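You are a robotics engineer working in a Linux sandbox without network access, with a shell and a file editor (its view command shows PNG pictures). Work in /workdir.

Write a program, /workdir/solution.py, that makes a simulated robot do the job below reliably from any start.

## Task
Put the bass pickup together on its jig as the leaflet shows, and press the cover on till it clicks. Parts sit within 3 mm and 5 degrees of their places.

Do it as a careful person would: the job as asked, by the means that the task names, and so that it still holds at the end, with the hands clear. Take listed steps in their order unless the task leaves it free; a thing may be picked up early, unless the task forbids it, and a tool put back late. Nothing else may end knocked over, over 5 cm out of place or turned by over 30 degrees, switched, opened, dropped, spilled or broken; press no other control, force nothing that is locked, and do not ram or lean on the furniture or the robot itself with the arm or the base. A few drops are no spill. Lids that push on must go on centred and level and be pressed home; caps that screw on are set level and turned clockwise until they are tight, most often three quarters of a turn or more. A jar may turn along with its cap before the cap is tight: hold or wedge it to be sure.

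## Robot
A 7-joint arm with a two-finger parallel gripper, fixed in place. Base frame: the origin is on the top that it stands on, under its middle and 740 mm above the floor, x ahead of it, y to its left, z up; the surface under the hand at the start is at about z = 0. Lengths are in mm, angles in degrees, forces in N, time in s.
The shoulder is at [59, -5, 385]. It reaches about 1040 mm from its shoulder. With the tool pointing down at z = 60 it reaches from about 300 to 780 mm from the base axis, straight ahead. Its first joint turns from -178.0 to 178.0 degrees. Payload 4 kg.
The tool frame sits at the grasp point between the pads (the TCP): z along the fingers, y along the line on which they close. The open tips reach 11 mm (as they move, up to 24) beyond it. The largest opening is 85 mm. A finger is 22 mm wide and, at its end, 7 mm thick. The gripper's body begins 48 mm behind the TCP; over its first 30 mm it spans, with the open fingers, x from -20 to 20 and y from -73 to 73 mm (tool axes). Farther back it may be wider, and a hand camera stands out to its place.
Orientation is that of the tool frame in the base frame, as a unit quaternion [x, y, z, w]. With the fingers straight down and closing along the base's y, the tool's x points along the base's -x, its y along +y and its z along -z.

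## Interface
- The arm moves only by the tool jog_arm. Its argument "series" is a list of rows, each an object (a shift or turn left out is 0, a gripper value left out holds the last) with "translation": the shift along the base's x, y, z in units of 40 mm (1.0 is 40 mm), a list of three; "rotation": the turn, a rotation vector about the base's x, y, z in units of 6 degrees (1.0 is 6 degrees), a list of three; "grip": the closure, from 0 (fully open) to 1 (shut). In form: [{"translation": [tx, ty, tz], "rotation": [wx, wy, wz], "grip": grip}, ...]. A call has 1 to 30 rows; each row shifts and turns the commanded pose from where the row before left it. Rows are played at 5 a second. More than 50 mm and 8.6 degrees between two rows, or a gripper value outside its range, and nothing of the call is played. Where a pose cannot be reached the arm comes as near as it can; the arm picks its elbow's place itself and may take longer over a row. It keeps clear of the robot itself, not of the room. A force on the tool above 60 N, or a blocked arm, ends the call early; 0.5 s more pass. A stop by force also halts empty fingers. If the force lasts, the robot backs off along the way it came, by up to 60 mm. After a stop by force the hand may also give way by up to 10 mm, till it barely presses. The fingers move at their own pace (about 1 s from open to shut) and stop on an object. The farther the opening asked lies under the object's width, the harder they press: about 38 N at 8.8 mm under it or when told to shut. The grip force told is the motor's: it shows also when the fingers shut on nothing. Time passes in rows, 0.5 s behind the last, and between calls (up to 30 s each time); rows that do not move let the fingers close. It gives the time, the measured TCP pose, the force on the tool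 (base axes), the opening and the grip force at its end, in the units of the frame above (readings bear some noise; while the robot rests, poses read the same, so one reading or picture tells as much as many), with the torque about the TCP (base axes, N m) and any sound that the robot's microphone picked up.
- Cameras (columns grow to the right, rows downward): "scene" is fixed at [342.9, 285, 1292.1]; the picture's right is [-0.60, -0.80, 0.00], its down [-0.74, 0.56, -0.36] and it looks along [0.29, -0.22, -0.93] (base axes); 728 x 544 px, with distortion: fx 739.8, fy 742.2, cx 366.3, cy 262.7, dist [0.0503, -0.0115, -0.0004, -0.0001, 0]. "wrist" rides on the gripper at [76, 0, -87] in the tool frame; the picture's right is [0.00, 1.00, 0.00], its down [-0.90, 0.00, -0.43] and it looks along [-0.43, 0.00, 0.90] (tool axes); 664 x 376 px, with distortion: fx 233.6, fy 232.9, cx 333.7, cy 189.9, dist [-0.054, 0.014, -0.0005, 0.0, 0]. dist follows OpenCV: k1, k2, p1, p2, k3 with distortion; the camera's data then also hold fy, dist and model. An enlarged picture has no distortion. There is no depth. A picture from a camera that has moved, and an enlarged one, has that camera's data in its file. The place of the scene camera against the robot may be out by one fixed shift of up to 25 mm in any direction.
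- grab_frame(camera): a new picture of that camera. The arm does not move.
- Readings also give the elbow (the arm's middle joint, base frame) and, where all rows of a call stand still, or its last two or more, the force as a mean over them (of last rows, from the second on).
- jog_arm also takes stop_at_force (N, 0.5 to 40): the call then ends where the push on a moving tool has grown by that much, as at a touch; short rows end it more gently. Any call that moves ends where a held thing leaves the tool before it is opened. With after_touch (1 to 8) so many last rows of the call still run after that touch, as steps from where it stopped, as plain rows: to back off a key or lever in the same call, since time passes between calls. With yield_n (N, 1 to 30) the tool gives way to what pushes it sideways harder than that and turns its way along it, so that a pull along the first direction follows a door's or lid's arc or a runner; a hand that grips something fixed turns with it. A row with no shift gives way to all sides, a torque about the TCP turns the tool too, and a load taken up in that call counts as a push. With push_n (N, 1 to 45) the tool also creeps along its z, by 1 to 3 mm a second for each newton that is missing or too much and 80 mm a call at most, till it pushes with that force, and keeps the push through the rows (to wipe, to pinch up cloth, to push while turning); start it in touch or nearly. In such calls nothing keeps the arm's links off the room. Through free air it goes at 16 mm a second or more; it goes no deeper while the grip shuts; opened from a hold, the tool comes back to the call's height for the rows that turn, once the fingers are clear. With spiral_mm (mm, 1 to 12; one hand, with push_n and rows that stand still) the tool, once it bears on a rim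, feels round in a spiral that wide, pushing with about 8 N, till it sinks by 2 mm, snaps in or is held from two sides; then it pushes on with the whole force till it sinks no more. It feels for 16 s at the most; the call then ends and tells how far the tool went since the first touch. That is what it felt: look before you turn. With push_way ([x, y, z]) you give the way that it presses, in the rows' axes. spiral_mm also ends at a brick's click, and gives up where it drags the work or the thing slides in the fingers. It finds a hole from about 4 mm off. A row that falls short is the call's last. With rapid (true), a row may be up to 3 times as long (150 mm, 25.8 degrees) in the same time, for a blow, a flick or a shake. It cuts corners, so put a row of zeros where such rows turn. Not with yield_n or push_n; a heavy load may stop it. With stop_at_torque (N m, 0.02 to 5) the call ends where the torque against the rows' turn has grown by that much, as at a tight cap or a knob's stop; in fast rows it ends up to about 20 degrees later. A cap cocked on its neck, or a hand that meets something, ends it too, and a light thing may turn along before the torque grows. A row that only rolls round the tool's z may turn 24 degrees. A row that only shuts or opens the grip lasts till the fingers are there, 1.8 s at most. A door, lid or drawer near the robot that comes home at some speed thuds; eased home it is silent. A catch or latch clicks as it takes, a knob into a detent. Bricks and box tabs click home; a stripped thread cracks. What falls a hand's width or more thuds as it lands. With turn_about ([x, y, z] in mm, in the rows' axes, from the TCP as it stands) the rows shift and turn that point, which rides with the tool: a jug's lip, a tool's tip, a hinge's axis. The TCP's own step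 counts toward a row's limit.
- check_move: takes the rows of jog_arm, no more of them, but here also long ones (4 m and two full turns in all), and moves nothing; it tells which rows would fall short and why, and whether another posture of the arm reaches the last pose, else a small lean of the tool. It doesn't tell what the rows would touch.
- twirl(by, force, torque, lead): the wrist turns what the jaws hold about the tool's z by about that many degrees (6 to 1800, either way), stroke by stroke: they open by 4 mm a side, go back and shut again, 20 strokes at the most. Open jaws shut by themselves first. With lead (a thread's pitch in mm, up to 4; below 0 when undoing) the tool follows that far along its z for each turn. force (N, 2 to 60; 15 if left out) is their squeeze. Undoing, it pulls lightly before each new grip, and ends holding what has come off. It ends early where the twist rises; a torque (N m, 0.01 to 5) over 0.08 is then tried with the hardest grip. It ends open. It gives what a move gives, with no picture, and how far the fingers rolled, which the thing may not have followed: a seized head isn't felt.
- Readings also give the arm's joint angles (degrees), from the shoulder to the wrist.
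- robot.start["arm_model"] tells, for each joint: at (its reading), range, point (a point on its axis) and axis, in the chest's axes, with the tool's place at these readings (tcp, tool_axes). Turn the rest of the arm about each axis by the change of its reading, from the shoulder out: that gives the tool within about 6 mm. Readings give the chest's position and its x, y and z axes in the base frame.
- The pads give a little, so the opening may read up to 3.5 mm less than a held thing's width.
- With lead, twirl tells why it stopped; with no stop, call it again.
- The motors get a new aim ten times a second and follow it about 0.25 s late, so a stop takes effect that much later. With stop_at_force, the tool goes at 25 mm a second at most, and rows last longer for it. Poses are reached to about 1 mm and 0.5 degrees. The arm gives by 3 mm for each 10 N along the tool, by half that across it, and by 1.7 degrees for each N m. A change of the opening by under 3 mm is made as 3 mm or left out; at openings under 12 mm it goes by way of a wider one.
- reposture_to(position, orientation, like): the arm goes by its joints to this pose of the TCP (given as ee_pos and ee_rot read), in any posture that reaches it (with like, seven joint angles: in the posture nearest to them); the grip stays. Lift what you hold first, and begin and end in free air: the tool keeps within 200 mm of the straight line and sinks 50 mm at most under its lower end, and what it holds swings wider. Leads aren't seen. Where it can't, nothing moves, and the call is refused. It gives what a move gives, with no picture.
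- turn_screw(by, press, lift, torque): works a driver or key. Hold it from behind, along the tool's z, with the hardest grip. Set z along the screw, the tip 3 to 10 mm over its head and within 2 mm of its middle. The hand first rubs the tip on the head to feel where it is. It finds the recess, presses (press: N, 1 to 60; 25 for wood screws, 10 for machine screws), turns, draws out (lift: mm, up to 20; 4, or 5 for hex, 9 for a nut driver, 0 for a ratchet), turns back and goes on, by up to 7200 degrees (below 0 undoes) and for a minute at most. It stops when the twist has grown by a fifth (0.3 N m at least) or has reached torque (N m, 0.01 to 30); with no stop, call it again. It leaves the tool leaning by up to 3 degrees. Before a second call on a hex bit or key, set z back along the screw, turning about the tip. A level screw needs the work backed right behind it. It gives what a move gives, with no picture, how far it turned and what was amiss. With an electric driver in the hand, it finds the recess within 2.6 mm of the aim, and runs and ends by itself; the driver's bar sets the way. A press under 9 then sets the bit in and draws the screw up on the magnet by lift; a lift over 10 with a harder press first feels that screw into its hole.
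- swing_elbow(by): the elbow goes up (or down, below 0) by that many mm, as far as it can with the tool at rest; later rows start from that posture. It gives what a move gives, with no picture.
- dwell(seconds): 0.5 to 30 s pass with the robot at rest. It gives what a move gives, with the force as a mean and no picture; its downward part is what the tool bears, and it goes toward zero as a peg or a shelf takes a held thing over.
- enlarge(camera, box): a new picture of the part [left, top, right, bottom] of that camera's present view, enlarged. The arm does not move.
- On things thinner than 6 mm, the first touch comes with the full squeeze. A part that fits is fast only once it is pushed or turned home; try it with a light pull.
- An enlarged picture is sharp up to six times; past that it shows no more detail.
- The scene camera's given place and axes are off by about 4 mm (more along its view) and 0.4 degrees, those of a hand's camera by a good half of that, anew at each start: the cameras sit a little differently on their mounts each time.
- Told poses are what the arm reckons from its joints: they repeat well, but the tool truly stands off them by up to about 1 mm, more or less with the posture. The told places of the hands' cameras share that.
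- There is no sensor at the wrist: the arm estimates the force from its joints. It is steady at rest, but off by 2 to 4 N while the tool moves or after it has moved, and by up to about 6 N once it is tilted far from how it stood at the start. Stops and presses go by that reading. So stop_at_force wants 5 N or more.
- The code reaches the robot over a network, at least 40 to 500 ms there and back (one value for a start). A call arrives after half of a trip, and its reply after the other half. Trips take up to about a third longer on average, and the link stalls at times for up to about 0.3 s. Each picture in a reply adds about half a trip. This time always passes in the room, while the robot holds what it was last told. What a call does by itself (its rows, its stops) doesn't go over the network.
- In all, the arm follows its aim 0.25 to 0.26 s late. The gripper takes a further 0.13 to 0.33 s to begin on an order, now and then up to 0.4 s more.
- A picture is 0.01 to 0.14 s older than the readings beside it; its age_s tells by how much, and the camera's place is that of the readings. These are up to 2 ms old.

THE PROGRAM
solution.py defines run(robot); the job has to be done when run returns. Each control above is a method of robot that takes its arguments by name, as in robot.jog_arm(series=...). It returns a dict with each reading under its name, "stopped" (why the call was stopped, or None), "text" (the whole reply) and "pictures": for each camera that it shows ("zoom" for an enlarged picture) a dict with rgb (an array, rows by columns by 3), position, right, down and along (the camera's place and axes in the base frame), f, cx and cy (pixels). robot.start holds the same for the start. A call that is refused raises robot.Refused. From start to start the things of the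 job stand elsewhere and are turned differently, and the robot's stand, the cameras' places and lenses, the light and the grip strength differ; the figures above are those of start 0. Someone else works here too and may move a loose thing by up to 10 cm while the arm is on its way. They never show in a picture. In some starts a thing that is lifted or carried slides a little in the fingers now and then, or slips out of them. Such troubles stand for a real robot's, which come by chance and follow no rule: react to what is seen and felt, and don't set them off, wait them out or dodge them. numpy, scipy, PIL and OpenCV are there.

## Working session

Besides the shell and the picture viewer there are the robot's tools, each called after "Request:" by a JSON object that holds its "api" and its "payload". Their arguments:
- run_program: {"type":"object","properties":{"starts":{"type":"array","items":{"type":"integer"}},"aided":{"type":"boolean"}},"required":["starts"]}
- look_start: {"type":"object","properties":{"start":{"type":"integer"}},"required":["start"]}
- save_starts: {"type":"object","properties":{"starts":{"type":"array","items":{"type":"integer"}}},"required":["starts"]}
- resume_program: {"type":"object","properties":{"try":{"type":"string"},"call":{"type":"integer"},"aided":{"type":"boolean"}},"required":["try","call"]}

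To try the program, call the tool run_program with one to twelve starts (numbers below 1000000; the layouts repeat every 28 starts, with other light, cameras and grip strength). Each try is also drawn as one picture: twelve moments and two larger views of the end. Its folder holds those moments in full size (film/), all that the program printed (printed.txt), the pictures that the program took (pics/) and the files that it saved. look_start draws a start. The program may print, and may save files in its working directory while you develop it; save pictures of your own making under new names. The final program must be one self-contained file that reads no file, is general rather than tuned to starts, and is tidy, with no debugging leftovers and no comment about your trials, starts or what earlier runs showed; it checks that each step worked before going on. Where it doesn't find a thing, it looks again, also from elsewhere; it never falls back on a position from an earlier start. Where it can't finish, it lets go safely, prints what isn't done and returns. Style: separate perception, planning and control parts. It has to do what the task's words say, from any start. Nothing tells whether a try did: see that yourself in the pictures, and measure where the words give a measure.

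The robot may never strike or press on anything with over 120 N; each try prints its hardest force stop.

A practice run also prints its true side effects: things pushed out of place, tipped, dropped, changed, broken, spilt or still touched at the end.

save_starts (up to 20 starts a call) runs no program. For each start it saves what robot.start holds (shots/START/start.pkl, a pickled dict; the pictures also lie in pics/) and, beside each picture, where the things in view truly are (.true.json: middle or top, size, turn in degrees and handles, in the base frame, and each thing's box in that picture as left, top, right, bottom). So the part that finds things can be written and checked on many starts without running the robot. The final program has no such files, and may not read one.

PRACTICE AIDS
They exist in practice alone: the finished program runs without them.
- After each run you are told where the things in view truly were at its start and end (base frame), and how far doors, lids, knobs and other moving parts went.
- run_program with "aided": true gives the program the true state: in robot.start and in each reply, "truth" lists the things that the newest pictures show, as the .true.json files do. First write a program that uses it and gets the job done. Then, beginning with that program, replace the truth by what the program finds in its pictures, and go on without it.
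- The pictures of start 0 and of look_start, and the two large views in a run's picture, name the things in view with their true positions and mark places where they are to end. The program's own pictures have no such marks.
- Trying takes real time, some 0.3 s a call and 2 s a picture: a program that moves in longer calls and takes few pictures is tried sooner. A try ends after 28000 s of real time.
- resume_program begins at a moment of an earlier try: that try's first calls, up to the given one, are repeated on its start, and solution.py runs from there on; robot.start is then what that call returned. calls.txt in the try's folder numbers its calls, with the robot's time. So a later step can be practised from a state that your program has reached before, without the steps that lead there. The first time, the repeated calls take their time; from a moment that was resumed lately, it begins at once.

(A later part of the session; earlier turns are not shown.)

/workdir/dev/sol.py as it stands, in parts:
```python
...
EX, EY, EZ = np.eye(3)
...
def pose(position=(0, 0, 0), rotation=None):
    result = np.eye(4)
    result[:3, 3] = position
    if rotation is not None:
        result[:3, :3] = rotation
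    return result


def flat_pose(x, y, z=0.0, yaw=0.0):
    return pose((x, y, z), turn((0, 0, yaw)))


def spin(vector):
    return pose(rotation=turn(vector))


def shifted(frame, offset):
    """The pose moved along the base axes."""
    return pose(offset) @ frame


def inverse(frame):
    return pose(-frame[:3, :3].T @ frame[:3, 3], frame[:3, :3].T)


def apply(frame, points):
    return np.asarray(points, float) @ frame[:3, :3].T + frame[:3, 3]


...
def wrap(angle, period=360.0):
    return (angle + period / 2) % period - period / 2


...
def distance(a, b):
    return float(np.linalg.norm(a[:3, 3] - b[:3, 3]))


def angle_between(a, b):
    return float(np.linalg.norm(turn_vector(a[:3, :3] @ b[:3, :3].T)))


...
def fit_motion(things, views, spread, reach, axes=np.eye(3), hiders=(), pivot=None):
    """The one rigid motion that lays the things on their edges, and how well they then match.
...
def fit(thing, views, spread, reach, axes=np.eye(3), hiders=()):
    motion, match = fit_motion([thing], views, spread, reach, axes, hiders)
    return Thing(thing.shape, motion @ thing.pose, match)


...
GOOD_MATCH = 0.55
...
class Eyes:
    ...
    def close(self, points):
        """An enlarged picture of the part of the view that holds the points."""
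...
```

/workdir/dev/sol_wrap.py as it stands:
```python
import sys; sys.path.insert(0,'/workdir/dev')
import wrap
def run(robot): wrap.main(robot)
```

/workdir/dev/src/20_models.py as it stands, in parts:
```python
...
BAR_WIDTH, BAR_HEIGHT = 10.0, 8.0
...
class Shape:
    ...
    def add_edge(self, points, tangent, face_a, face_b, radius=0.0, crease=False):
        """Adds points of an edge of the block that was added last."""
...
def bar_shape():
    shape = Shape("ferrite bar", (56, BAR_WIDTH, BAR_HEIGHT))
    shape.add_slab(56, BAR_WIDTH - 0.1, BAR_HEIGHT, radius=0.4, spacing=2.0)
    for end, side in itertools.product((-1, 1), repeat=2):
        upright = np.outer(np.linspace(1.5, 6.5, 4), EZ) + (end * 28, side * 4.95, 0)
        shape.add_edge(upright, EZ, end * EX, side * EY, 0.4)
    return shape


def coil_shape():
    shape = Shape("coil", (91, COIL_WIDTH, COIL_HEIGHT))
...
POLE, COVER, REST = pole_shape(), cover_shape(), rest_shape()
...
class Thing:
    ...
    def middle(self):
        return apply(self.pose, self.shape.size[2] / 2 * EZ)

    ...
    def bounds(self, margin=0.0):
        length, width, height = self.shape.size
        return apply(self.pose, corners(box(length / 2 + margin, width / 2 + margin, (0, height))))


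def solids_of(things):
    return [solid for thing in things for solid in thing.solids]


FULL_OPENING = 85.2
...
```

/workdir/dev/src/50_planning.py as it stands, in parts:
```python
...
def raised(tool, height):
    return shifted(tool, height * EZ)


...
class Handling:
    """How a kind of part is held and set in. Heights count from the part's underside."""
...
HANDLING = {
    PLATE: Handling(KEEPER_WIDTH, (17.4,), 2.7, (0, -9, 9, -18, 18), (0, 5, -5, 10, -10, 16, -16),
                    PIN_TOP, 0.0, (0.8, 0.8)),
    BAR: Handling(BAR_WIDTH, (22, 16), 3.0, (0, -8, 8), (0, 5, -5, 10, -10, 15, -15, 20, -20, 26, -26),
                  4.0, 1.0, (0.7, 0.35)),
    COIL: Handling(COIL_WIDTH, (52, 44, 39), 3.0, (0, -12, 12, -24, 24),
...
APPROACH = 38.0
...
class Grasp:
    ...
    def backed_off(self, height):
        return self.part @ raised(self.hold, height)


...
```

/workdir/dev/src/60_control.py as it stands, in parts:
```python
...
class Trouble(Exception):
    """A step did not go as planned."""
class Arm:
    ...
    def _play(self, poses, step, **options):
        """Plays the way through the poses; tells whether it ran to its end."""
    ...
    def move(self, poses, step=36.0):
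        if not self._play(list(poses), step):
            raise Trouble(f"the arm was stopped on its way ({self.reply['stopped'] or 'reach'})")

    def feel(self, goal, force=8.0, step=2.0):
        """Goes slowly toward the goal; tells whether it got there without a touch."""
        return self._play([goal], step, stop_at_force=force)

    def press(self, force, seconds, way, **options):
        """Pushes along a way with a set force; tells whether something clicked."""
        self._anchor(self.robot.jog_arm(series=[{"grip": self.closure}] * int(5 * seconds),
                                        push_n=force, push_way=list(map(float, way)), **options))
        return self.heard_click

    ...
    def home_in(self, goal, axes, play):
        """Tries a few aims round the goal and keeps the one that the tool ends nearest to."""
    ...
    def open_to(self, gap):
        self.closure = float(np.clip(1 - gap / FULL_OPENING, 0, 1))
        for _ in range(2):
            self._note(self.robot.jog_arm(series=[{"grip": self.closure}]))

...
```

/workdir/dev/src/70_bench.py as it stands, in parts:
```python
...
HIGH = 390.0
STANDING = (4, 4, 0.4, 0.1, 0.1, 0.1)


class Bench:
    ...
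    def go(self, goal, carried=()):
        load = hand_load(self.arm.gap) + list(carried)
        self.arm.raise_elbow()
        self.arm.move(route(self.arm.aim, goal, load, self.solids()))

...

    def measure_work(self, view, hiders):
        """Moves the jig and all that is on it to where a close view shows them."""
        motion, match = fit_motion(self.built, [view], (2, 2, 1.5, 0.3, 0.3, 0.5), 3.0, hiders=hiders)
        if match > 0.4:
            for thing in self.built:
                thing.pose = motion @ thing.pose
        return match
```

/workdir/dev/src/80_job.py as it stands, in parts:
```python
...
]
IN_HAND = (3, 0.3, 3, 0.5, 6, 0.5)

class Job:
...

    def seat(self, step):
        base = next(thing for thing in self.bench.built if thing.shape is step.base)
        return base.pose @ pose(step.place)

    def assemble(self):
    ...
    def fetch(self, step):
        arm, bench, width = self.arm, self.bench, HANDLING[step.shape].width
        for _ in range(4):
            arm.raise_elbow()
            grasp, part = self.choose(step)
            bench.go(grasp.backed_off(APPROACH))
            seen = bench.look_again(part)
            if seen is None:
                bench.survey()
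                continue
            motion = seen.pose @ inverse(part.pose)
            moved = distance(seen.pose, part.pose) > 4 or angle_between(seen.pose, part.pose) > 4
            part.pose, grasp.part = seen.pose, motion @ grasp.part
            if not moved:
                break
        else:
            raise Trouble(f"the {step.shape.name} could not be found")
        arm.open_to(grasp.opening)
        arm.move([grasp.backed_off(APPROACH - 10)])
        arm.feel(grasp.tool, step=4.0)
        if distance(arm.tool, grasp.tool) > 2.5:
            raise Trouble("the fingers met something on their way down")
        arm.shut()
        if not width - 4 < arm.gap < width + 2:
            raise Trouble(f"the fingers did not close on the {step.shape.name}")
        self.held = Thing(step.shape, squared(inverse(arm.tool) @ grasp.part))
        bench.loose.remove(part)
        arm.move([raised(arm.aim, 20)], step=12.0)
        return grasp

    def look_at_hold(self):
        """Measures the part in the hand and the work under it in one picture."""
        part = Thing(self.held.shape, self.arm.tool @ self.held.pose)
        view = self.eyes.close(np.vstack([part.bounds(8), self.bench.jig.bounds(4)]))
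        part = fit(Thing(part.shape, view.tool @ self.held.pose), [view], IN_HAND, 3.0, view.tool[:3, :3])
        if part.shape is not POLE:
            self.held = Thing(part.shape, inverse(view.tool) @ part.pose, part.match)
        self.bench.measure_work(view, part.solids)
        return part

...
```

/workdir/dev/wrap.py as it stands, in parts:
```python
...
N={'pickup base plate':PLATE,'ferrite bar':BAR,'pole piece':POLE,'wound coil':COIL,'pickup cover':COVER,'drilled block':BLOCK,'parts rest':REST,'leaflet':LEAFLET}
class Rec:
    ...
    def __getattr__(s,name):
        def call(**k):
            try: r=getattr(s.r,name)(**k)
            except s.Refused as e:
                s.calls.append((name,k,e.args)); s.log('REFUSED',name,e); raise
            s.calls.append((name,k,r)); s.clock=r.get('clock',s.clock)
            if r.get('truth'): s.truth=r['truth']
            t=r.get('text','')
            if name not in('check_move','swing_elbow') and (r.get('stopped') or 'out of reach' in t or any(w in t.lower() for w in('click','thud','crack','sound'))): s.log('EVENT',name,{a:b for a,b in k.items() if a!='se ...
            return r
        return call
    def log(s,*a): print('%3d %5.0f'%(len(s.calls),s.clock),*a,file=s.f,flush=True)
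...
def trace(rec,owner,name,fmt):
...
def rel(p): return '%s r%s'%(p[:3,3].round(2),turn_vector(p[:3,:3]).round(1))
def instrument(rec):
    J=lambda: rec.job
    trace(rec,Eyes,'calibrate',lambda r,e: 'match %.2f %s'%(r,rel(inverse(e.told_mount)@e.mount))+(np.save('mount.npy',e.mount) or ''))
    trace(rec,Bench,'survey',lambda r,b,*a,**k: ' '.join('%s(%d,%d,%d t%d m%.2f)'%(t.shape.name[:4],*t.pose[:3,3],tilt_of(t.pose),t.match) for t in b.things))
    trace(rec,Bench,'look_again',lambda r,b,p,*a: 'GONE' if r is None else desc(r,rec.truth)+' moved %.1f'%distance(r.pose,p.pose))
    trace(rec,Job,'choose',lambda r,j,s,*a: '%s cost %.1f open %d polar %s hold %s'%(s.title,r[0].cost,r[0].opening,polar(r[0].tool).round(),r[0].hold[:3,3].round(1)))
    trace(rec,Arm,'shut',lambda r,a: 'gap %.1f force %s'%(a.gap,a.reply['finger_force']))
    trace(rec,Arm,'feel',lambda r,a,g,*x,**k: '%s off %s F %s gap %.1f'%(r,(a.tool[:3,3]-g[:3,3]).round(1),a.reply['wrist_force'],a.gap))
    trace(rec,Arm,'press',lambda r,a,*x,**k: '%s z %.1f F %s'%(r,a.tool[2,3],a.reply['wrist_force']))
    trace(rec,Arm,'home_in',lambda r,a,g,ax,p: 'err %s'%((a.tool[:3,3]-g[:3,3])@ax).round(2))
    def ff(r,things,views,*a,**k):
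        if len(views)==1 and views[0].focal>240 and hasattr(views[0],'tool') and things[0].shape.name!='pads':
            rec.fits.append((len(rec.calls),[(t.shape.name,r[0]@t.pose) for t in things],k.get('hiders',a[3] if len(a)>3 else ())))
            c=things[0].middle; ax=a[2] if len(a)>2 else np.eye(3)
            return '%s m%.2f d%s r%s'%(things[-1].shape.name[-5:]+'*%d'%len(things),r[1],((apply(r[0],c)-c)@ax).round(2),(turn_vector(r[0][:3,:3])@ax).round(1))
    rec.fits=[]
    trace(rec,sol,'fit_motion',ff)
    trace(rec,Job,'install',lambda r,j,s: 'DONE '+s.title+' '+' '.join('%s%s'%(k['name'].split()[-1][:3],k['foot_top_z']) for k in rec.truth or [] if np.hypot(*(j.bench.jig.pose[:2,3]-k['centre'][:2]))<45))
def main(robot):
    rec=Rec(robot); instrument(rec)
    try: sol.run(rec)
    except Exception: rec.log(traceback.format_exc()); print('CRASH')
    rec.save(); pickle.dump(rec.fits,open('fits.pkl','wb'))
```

View /workdir/v/a.png

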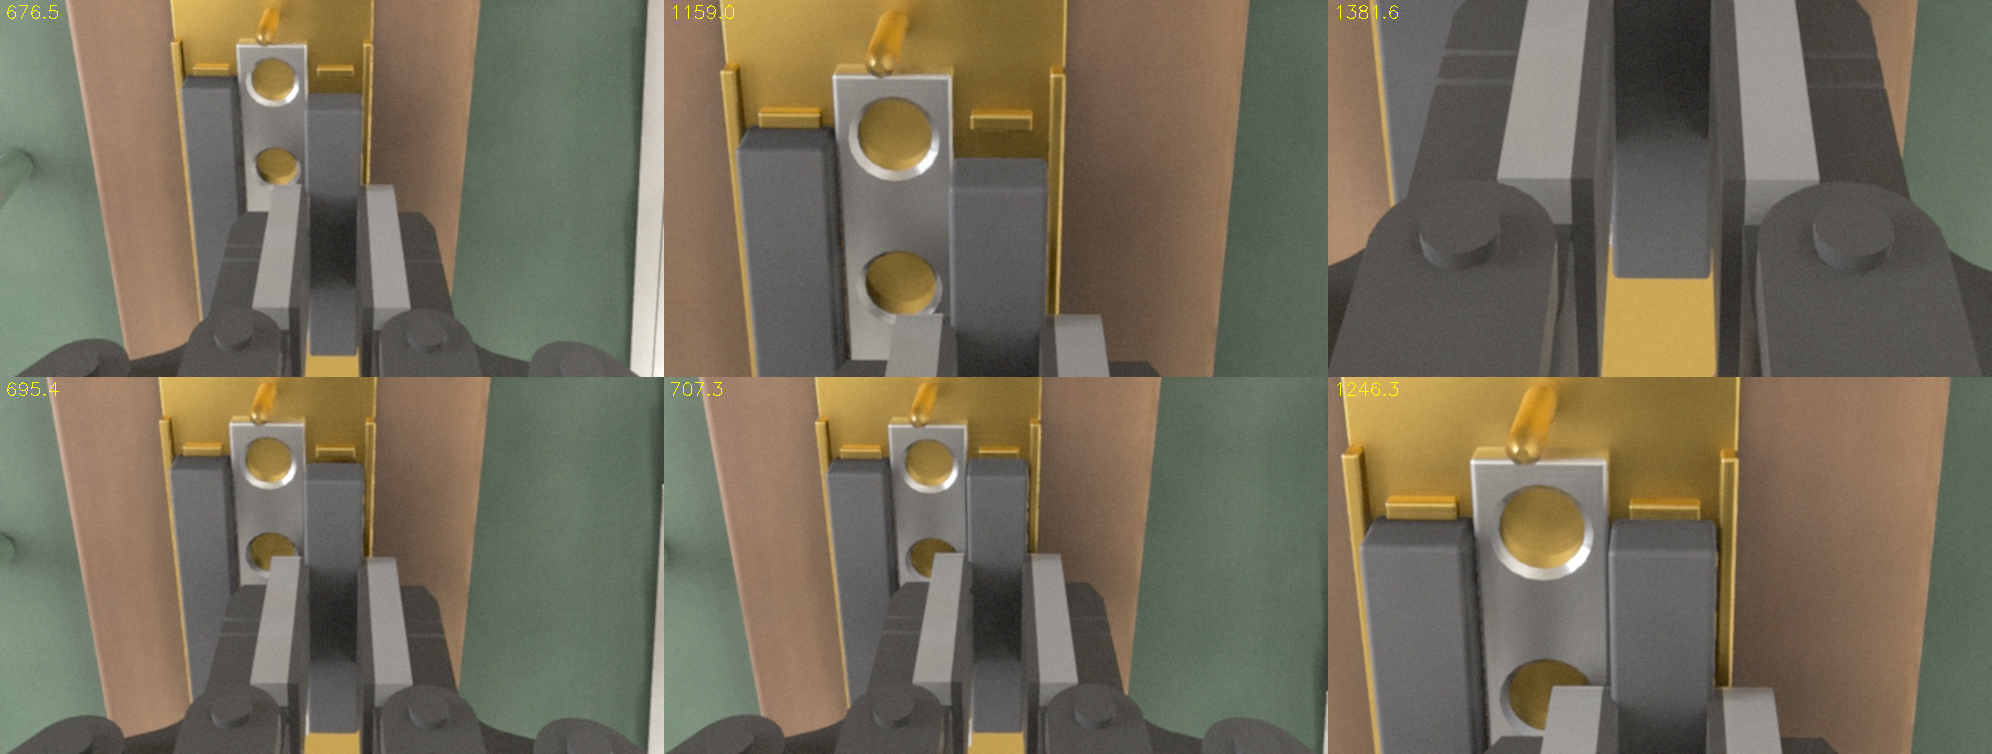

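```bash
cd /workdir; cp dev/sol_wrap.py solution.py; python3 - <<'E'
p='dev/src/20_models.py'; s=open(p).read()
s=s.replace('''        shape.add_edge(upright, EZ, end * EX, side * EY, 0.4)
''','''        shape.add_edge(upright, EZ, end * EX, side * EY, 0.4)
    for end, face in itertools.product((-1, 1), repeat=2):
        across = np.outer(np.linspace(-3.8, 3.8, 8), EY) + (end * 28, 0, (1 + face) * BAR_HEIGHT / 2)
        shape.add_edge(across, EY, end * EX, face * EZ, 0.4, crease=True)
''')
open(p,'w').write(s)

p='dev/src/70_bench.py'; s=open(p).read()
i=s.index('    def measure_work(')
s=s[:i]+'''    def measure_work(self, views, base, hiders):
        """Moves the jig and all that is on it to where close views show them, and then the
        part `base` by the little play that it has."""
        motion, match = fit_motion(self.built, views, (2, 2, 1.5, 0.3, 0.3, 0.5), 3.0, hiders=hiders)
        if match < 0.4:
            return
        for thing in self.built:
            thing.pose = motion @ thing.pose
        if base is not self.jig:
            others = solids_of(thing for thing in self.built if thing is not base)
            motion, match = fit_motion([base], views, IN_PLAY, 1.0, hiders=hiders + others)
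            if match > GOOD_MATCH:
                for thing in self.built[self.built.index(base):]:
                    thing.pose = motion @ thing.pose
'''
s=s.replace("STANDING = (4, 4, 0.4, 0.1, 0.1, 0.1)\n","STANDING = (4, 4, 0.4, 0.1, 0.1, 0.1)\nIN_PLAY = (0.3, 0.3, 0.02, 0.01, 0.01, 0.3)\n")
open(p,'w').write(s)

p='dev/src/60_control.py'; s=open(p).read()
s=s.replace('''    def feel(self, goal, force=8.0, step=2.0):
        """Goes slowly toward the goal; tells whether it got there without a touch."""
        return self._play([goal], step, stop_at_force=force)
''','''    def feel(self, goal, way, step=2.0):
        """Goes slowly along a way till level with the goal or till a touch; gives what is left."""
        def left():
            return float((goal[:3, 3] - self.tool[:3, 3]) @ way)

        self._play([shifted(self.aim, left() * way)], step, stop_at_force=8.0)
        return left()
''')
open(p,'w').write(s)

p='dev/src/50_planning.py'; s=open(p).read()
s=s.replace("BAR: Handling(BAR_WIDTH, (22, 16), 3.0,","BAR: Handling(BAR_WIDTH, (22, 16), 3.8,").replace("4.0, 1.0, (0.7, 0.35))","4.0, 0.0, (0.5, 0.3))")
open(p,'w').write(s)

p='dev/src/80_job.py'; s=open(p).read()
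s=s.replace('''        arm.move([grasp.backed_off(APPROACH - 10)])
        arm.feel(grasp.tool, step=4.0)
        if distance(arm.tool, grasp.tool) > 2.5:
''','''        arm.home_in(grasp.backed_off(APPROACH - 12), grasp.part[:3, :3], (1.0, 0.7))
        if arm.feel(grasp.tool, -grasp.part[:3, 2], step=4.0) > 2.5:
''')
s=s.replace('''    def seat(self, step):
        base = next(thing for thing in self.bench.built if thing.shape is step.base)
        return base.pose @ pose(step.place)
''','''    def base(self, step):
        return next(thing for thing in self.bench.built if thing.shape is step.base)

    def seat(self, step):
        return self.base(step).pose @ pose(step.place)
''')
i=s.index('    def look_at_hold('); j=s.index('def run(')
s=s[:i]+'''    def look_at_hold(self, step):
        """Measures the part in the hand and the work under it in the same pictures."""
        part = Thing(step.shape, self.arm.tool @ self.held.pose)
        both = np.vstack([part.bounds(8), Thing(step.shape, self.seat(step)).bounds(8)])
        near = both[apply(inverse(self.arm.tool), both)[:, 0] > 0]
        near = np.vstack([near + 14 * self.arm.tool[:3, 0], near - 18 * self.arm.tool[:3, 0]])
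        views = [self.eyes.close(both), self.eyes.close(near)]
        tool = views[0].tool
        part = fit(Thing(step.shape, tool @ self.held.pose), views, IN_HAND, 3.0, tool[:3, :3])
        if part.shape is not POLE:
            self.held = Thing(part.shape, inverse(tool) @ part.pose, part.match)
        self.bench.measure_work(views, self.base(step), part.solids)

    def set_in(self, step, end):
        arm, handling = self.arm, HANDLING[step.shape]

        def tool_at(height):
            return self.seat(step) @ flat_pose(0, 0, height, end) @ inverse(self.held.pose)

        self.bench.go(tool_at(handling.entry + 6), self.held.solids)
        for _ in range(3):
            self.look_at_hold(step)
            arm.home_in(tool_at(handling.entry + 3), self.seat(step)[:3, :3], handling.play)
            left = arm.feel(tool_at(handling.drop - 0.7), -EZ)
            if step.shape is COVER and left < 7:
                arm.press(30, 3, -EZ)
                return
            if left < 2.4:
                return
            arm.move([raised(arm.aim, tool_at(handling.entry + 6)[2, 3] - arm.tool[2, 3])], step=10.0)
        raise Trouble(f"the {step.shape.name} does not go in")

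    def let_go(self):
        self.arm.open_to(HANDLING[self.held.shape].openings[-1])
        self.held = None
        self.arm.move([raised(self.arm.aim, 35)], step=12.0)
        self.arm.open_to(FULL_OPENING)

    def check(self, step, end):
        part = Thing(step.shape, self.seat(step))
        views = [self.eyes.close(part.bounds(14))]
        self.bench.measure_work(views, self.base(step), part.solids)
        seat, hiders = self.seat(step), solids_of(self.bench.built)
        spread = (0.3, 0.3, 4, 0.1, 0.1, 0.1) if step.shape is POLE else (2, 2, 2, 2, 2, 2)
        part = fit(Thing(step.shape, seat), views, spread, 3.0, seat[:3, :3], hiders)
        seated = fit(Thing(step.shape, seat), views, IN_PLAY, 1.5, seat[:3, :3], hiders)
        self.bench.built.append(seated)
        return distance(part.pose, seat) < 2 and angle_between(part.pose, seat) < 3


'''+s[j:]
s=s.replace("IN_HAND = (3, 0.3, 3, 0.5, 6, 0.5)","IN_HAND = (0.6, 0.3, 0.6, 0.4, 1.0, 0.4)")
open(p,'w').write(s)

p='dev/wrap.py'; s=open(p).read()
s=s.replace("len(views)==1 and views[0].focal>240","len(views)<=3 and views[0].focal>240")
s=s.replace("'%s off %s F %s gap %.1f'%(r,","'%.1f off %s F %s gap %.1f'%(r,")
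s=s.replace("t[:420].replace('\\n',' '))","' ; '.join(l for l in t.split('\\n') if l.split(':')[0] not in r or l.split(':')[0] in('ee_pos','finger_gap','sound'))[:300])").replace("'|',r.get('stopped'),'|'","'|',str(r.get('stopped'))[:60],'|'")
s=s.replace("def main(robot):","""    def inhand(r,j,s):
        c=[k for k in rec.truth or [] if N.get(k['name']) is s.shape]
        m=Thing(s.shape,j.arm.tool@j.held.pose)
        if c:
            k=min(c,key=lambda k:np.linalg.norm(m.middle[:2]-k['centre'][:2]))
            return 'held %s truth: dxy %s foot %.1f vs %s tilt %d'%(rel(j.held.pose@spin((180,0,0))),((m.middle-k['centre'])@j.arm.tool[:3,:3])[:2].round(1),m.bounds()[:,2].min(),k['foot_top_z'],k['tilt'])
    trace(rec,Job,'look_at_hold',inhand)
def main(robot):""").replace("rec.log(traceback.format_exc())","rec.log(traceback.format_exc()[-700:])")
open(p,'w').write(s)
E
python3 dev/build.py
```

```text
(no output)
```

Request:
{"api": "run_program", "payload": {"starts": [0,1,6], "aided": true}}

```text
start 0: the program ran to its end; ended at 156 s after 109 calls; force stops 0; side effects: none; picture: runs/010_start0/film.png
truly, at the start (base frame, mm): pickup base plate middle [704.0, 116.0, 12.0], turned 52.0 degrees; ferrite bar middle [808.0, 67.0, 18.0], turned 179.0 degrees; ferrite bar middle [808.0, 107.0, 18.0], turned 179.0 degrees; pole piece middle [439.0, -30.0, 13.0], turned 9.0 degrees; pole piece middle [615.0, 53.0, 13.0], turned -152.0 degrees; pole piece middle [541.0, -165.0, 13.0], turned 51.0 degrees; pole piece middle [680.0, -141.0, 13.0], turned 152.0 degrees; wound coil middle [569.0, 40.0, 7.0], turned 77.0 degrees; pickup cover middle [385.0, -136.0, 12.0], turned 32.0 degrees; leaflet middle [670.0, -332.0, 133.0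], turned -174.0 degrees
truly, at the end (base frame, mm): pickup base plate middle [645.0, -90.0, 29.0], turned 0.0 degrees; ferrite bar middle [647.0, -78.0, 27.0], turned 180.0 degrees; pole piece middle [439.0, -30.0, 13.0], turned 9.0 degrees; pole piece middle [615.0, 53.0, 13.0], turned -152.0 degrees; pole piece middle [680.0, -141.0, 13.0], turned 152.0 degrees; wound coil middle [568.0, 40.0, 7.0], turned 77.0 degrees; pickup cover middle [385.0, -136.0, 12.0], turned 32.0 degrees; drilled block middle [465.0, 75.0, 7.0], turned 180.0 degrees; parts rest middle [808.0, 52.0, 8.0], turned 179.0 degrees; leaflet middle [670.0, -332.0, 133.0], turned -174.0 degrees
CRASH

start 1: the program ran to its end; ended at 67 s after 35 calls; force stops 0; side effects: none; picture: runs/010_start1/film.png
truly, at the start (base frame, mm): pickup base plate middle [688.0, -176.0, 18.0], turned 99.0 degrees; ferrite bar middle [670.0, -53.0, 18.0], turned -149.0 degrees; ferrite bar middle [649.0, -19.0, 18.0], turned -149.0 degrees; pole piece middle [314.0, -49.0, 13.0], turned -49.0 degrees; pole piece middle [364.0, -188.0, 13.0], turned 168.0 degrees; pole piece middle [415.0, -13.0, 13.0], turned -135.0 degrees; pole piece middle [501.0, -53.0, 13.0], turned 91.0 degrees; wound coil middle [447.0, 59.0, 7.0], turned 0.0 degrees; pickup cover middle [243.0, -189.0, 12.0], turned -104.0 degrees; drilled block middle [315.0, 25.0, 7.0], turned 180.0 degrees; parts rest middle [678.0, -66.0, 8.0], turned -149.0 degrees
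truly, at the end (base frame, mm): pickup base plate middle [688.0, -176.0, 18.0], turned 101.0 degrees; ferrite bar middle [670.0, -53.0, 18.0], turned -149.0 degrees; ferrite bar middle [649.0, -19.0, 18.0], turned -149.0 degrees; pole piece middle [314.0, -49.0, 13.0], turned -49.0 degrees; pole piece middle [364.0, -188.0, 13.0], turned 168.0 degrees; pole piece middle [415.0, -13.0, 13.0], turned -135.0 degrees; pole piece middle [501.0, -53.0, 13.0], turned 91.0 degrees; wound coil middle [447.0, 59.0, 7.0], turned 0.0 degrees; pickup cover middle [243.0, -189.0, 12.0], turned -104.0 degrees; parts rest middle [678.0, -66.0, 8.0], turned -149.0 degrees; leaflet middle [522.0, -398.0, 133.0], turned -175.0 degrees; drilled block middle [315.0, 25.0, 7.0], turned 180.0 degrees
CRASH

start 6: the program ran to its end; ended at 66 s after 36 calls; force stops 0; side effects: pk plate is still touched; picture: runs/010_start6/film.png
truly, at the start (base frame, mm): pickup base plate middle [727.0, 35.0, 13.0], turned -27.0 degrees; ferrite bar middle [840.0, 31.0, 18.0], turned 179.0 degrees; ferrite bar middle [840.0, 71.0, 18.0], turned 179.0 degrees; pole piece middle [440.0, 133.0, 13.0], turned 135.0 degrees; pole piece middle [328.0, -73.0, 13.0], turned 177.0 degrees; pole piece middle [516.0, -10.0, 13.0], turned -22.0 degrees; pole piece middle [608.0, 132.0, 13.0], turned 100.0 degrees; wound coil middle [635.0, 27.0, 7.0], turned -110.0 degrees; pickup cover middle [425.0, -66.0, 12.0], turned -63.0 degrees; drilled block middle [465.0, 75.0, 7.0], turned 180.0 degrees; parts rest middle [839.0, 16.0, 8.0], turned 179.0 degrees; leaflet middle [699.0, -302.0, 133.0], turned -170.0 degrees
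truly, at the end (base frame, mm): pickup base plate middle [727.0, 36.0, 13.0], turned -27.0 degrees; ferrite bar middle [840.0, 31.0, 18.0], turned 179.0 degrees; ferrite bar middle [840.0, 71.0, 18.0], turned 179.0 degrees; pole piece middle [440.0, 133.0, 13.0], turned 135.0 degrees; pole piece middle [328.0, -73.0, 13.0], turned 177.0 degrees; pole piece middle [516.0, -10.0, 13.0], turned -22.0 degrees; pole piece middle [608.0, 132.0, 13.0], turned 100.0 degrees; wound coil middle [635.0, 27.0, 7.0], turned -110.0 degrees; pickup cover middle [425.0, -66.0, 12.0], turned -63.0 degrees; parts rest middle [839.0, 16.0, 8.0], turned 179.0 degrees; drilled block middle [465.0, 75.0, 7.0], turned 180.0 degrees; leaflet middle [699.0, -302.0, 133.0], turned -170.0 degrees
CRASH
```

```bash
cd /workdir; cat runs/010_start0/log.txt | tr -s ' ' | cut -c1-200; for s in 1 6; do echo; grep -E "EVENT|install|look_at_hold|GONE|Error" runs/010_start$s/log.txt | tr -s ' ' | cut -c1-200; done
```

```text
 4 12 calibrate match 0.99 [ 1.02 -0.18 -0.61] r[-0.3 -0.2 0.3]
 18 42 fit_motion piece*1 m0.82 d[ 0.02 -0.2 -0.01] r[-0. 0. -0.]
 19 42 fit_motion piece*1 m0.95 d[-0.25 -1.18 0.02] r[0. 0. 0.]
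 21 46 fit_motion piece*1 m0.80 d[-0.1 -0.41 -0.01] r[ 0. 0. -0.]
 23 49 fit_motion piece*1 m0.85 d[ 0.26 -0.6 -0.01] r[0. 0. 0.]
 23 49 survey jig(644,-88,0 t0 m0.97) leaf(658,-236,0 t62 m0.90) part(806,54,0 t0 m0.80) dril(463,75,0 t0 m0.87) base(704,115,3 t11 m0.85) coil(567,40,0 t0 m0.74) cove(383,-135,0 t0 m0.96) ferr(807,10
 24 49 choose base plate on the jig cost 0.9 open 17 polar [652. 10. 31. 42. -11. -0.] hold [ 0. 0. 27.2]
 26 52 fit_motion plate*1 m0.52 d[-0.04 -0.62 0.2 ] r[-0. -0. -0.]
 26 52 fit_motion plate*1 m0.93 d[ 0.74 -0.58 0.49] r[-0.9 -1.2 -0.3]
 26 52 look_again base plate [705.8 114.9 4.5] yaw 52.1 tilt 12.5 m0.93 | err [ 1.3 -0.7 -4.6] y0.1 t12 foot [0.0, 25.0] moved 1.1
 29 56 home_in err [ 0.13 0.47 -0.51]
 30 58 feel -0.2 off [-0.3 -0.8 -0.1] F [-0.5, -2.2, 1.3] gap 16.7
 32 61 shut gap 12.9 force 38.1
 36 65 fit_motion plate*1 m0.85 d[-0.27 -0.03 0.03] r[ 0. 0.8 -0.1]
 36 65 fit_motion jig*1 m0.95 d[ 0.14 -0.79 -0.43] r[-0. 0.1 -0. ]
 36 65 look_at_hold held [ 0.53 -0.03 26.88] r[ 0. 0.6 -0.1] truth: dxy [-0.4 0. ] foot 32.1 vs [32.0, 51.0] tilt 1
 37 67 home_in err [-0.66 -0.79 -1.16]
 38 69 feel 1.5 off [ 0.3 -0.5 1.5] F [-1.3, -2.3, 3.1] gap 12.9
 44 76 fit_motion jig*1 m1.00 d[-0.47 0.08 -0.03] r[ 0. 0.1 -0. ]
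 44 76 fit_motion plate*1 m0.87 d[ 0.94 -0.57 1.02] r[-0.1 -0.5 0.2]
 44 76 fit_motion plate*1 m0.73 d[ 0.15 -0.35 -0. ] r[-0. -0. 0.3]
 44 76 install DONE base plate on the jig pla[20.0, 37.0]
 45 76 choose first ferrite bar cost 2.7 open 22 polar [760. 8. 42. -7. 1. 8.] hold [ 3.7 0. 29.8]
 47 80 fit_motion e bar*1 m0.96 d[-0.18 -1.91 0.69] r[ 0. 0. -1.9]
 47 80 fit_motion e bar*1 m0.77 d[ 0.54 -1.83 0.43] r[-1.1 2.3 -1.7]
 47 80 fit_motion e bar*1 m0.51 d[1.23 0.02 0.72] r[-0.3 2.5 0.2]
 47 80 look_again ferrite bar [807. 107.2 12.8] yaw -0.8 tilt 0.0 m0.96 | err [-1. 0.2 -1.2] y0.2 t0 foot [14.0, 22.0] moved 2.0
 50 84 home_in err [-0.09 -0.65 -0.38]
 51 86 feel -0.8 off [-0.2 -0.5 -0.8] F [-1.9, -3.4, 1.5] gap 21.7
 53 88 shut gap 9.9 force 37.3
 57 93 fit_motion e bar*1 m0.96 d[ 0.39 0.39 -0.32] r[ 0.1 -0.3 -0.1]
 57 93 fit_motion plate*2 m0.88 d[ 0.49 -0.22 -0.21] r[ 0.1 0.1 -0.3]
 57 93 fit_motion plate*1 m0.88 d[ 0. 0.02 -0. ] r[-0. 0. -0.1]
 57 93 look_at_hold held [-8.26 0.39 27.75] r[ 0.1 -10.4 -0.1] truth: dxy [-0.6 0.8] foot 30.6 vs [31.0, 39.0] tilt 0
 61 98 home_in err [-0.48 -0.19 -1.09]
 62 100 feel 2.0 off [ 0.3 -0.5 2. ] F [-2.6, -2.7, 3.5] gap 9.9
 68 106 fit_motion plate*2 m0.83 d[0.04 0.06 0.25] r[-0.1 -0. 0.1]
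 68 106 fit_motion plate*1 m0.95 d[0.01 0.23 0. ] r[ 0. -0. 0.]
 68 106 fit_motion e bar*1 m0.94 d[ 0.9 -0.54 1.46] r[ 0.1 -1.1 0.1]
 68 106 fit_motion e bar*1 m0.78 d[ 0.27 -0.37 -0. ] r[ 0. -0. -0.]
 68 106 install DONE first ferrite bar pla[20.0, 37.0] bar[22.0, 30.0]
 69 106 choose second ferrite bar cost 3.8 open 22 polar [740. 5. 42. -3. -3. 5.] hold [-12.3 0. 29.8]
 71 110 fit_motion e bar*1 m1.00 d[ 0.05 -2.1 1.07] r[ 0. 0. -2.8]
 71 110 fit_motion e bar*1 m0.65 d[ 0.78 -2.23 1.97] r[ 3. -2.3 -3.3]
 71 110 fit_motion e bar*1 m0.58 d[1.31 0.11 1.65] r[0.4 0.8 0.1]
 71 110 look_again ferrite bar [806.4 67.1 12.4] yaw -0.8 tilt 0.0 m1.00 | err [-1.6 0.1 -1.6] y0.2 t0 foot [14.0, 22.0] moved 2.4
 72 110 choose second ferrite bar cost 2.3 open 22 polar [753. 5. 42. -6. 0. 10.] hold [ 3.7 0. 29.8]
 74 112 fit_motion e bar*1 m0.94 d[ 0.06 -0.05 0.59] r[0. 0. 0.]
 74 112 look_again ferrite bar [806.5 67. 13. ] yaw -0.8 tilt 0.0 m0.94 | err [-1.5 0. -1. ] y0.2 t0 foot [14.0, 22.0] moved 0.6
 79 118 home_in err [-0.23 0.15 -0.33]
 80 120 feel -0.7 off [-0.1 -0.4 -0.7] F [-2.2, -2.7, 1.4] gap 22.0
 82 123 shut gap 9.9 force 37.8
 86 127 fit_motion e bar*1 m0.89 d[ 0.43 0.14 -0.45] r[ 0.1 -0.2 -0.3]
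 86 127 fit_motion e bar*3 m0.86 d[0.41 0.14 0.1 ] r[ 0. -0.1 0.2]
 86 127 fit_motion plate*1 m0.95 d[-0.11 0.07 0. ] r[-0. -0. -0.]
 86 127 look_at_hold held [-8.16 0.14 27.7 ] r[ 0. -10.1 -0.3] truth: dxy [-1.2 -0.4] foot 31.4 vs [32.0, 40.0] tilt 0
 91 133 home_in err [ 0.67 -0.03 -1.07]
 92 134 EVENT jog_arm {'stop_at_force': 8.0} | stopped in row 5: the force on the tool changed by as much a | ee_pos: [648.9, -77.8, 52.1] ; finger_gap: 9.9
 92 134 feel 2.2 off [ 0.9 -0.1 2.2] F [-0.6, -0.4, 3.2] gap 9.9
 98 141 fit_motion e bar*3 m0.87 d[ 0.1 -0.18 -0.11] r[ 0. -0. -0.1]
 98 141 fit_motion plate*1 m0.97 d[0.01 0.02 0. ] r[-0. -0. -0.1]
 98 141 fit_motion e bar*1 m0.77 d[ 0.77 -0.4 0.64] r[-0.1 -1.7 0.4]
 98 141 fit_motion e bar*1 m0.76 d[ 0.5 -0.09 -0. ] r[ 0. -0. -0.1]
 98 141 install DONE second ferrite bar pla[20.0, 37.0] bar[22.0, 32.0] bar[22.0, 30.0]
 99 141 choose coil on its posts cost 0.5 open 52 polar [509. 5. 27. 73. 0. -0.] hold [ 0. 0. 26.5]
101 146 fit_motion coil*1 m0.90 d[ 0.86 -0.46 0.12] r[-0. 0. -0.]
101 146 fit_motion coil*1 m0.90 d[ 0.78 -0.44 0.09] r[ 0.2 1. -0. ]
101 146 fit_motion coil*1 m0.90 d[-0.08 -0.03 -0.09] r[ 0.1 0.8 -0. ]
101 146 look_again coil [568.7 39.7 0.6] yaw 77.5 tilt 0.0 m0.90 | err [-0.3 -0.3 0.4] y0.5 t0 foot [0.0, 14.0] moved 1.0
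104 150 home_in err [-0.33 -0.16 -0.11]
105 152 feel 0.9 off [0.6 0. 0.9] F [-1.6, -1.7, 0.8] gap 52.4
107 154 shut gap 31.9 force 37.8
109 156 EVENT jog_arm {} | stopped in row 1: the held thing left the tool; the commande | ee_pos: [569.4, 39.1, 53.7] ; finger_gap: 0.0
109 156 install TROUBLE the arm was stopped on its way (stopped in row 1: the held thing left the tool; the commanded pose is now the measured one)
109 156 self.set_in(step, grasp.end)
 ~~~~~~~~~~~^^^^^^^^^^^^^^^^^
 File "/workdir/dev/sol.py", line 1417, in set_in
 self.bench.go(tool_at(handling.entry + 6), self.held.solids)
 ~~~~~~~~~~~~~^^^^^^^^^^^^^^^^^^^^^^^^^^^^^^^^^^^^^^^^^^^^^^^
 File "/workdir/dev/sol.py", line 1205, in go
 self.arm.move(route(self.arm.aim, goal, load, self.solids()))
 ~~~~~~~~~~~~~^^^^^^^^^^^^^^^^^^^^^^^^^^^^^^^^^^^^^^^^^^^^^^^^
 File "/workdir/dev/sol.py", line 1120, in move
 raise Trouble(f"the arm was stopped on its way ({self.reply['stopped'] or 'reach'})")
sol.Trouble: the arm was stopped on its way (stopped in row 1: the held thing left the tool; the commanded pose is now the measured one)


 35 67 EVENT jog_arm {} | stopped in row 3: the held thing left the tool; the commande | ee_pos: [688.3, -179.5, 57.1] ; finger_gap: 0.0
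 35 67 install TROUBLE the arm was stopped on its way (stopped in row 3: the held thing left the tool; the commanded pose is now the measured one)
 self.install(self.to_do[0])
 File "/workdir/dev/sol.py", line 1353, in install

 36 66 install TROUBLE the fingers did not close on the base plate
 self.install(self.to_do[0])
 File "/workdir/dev/sol.py", line 1353, in install
```

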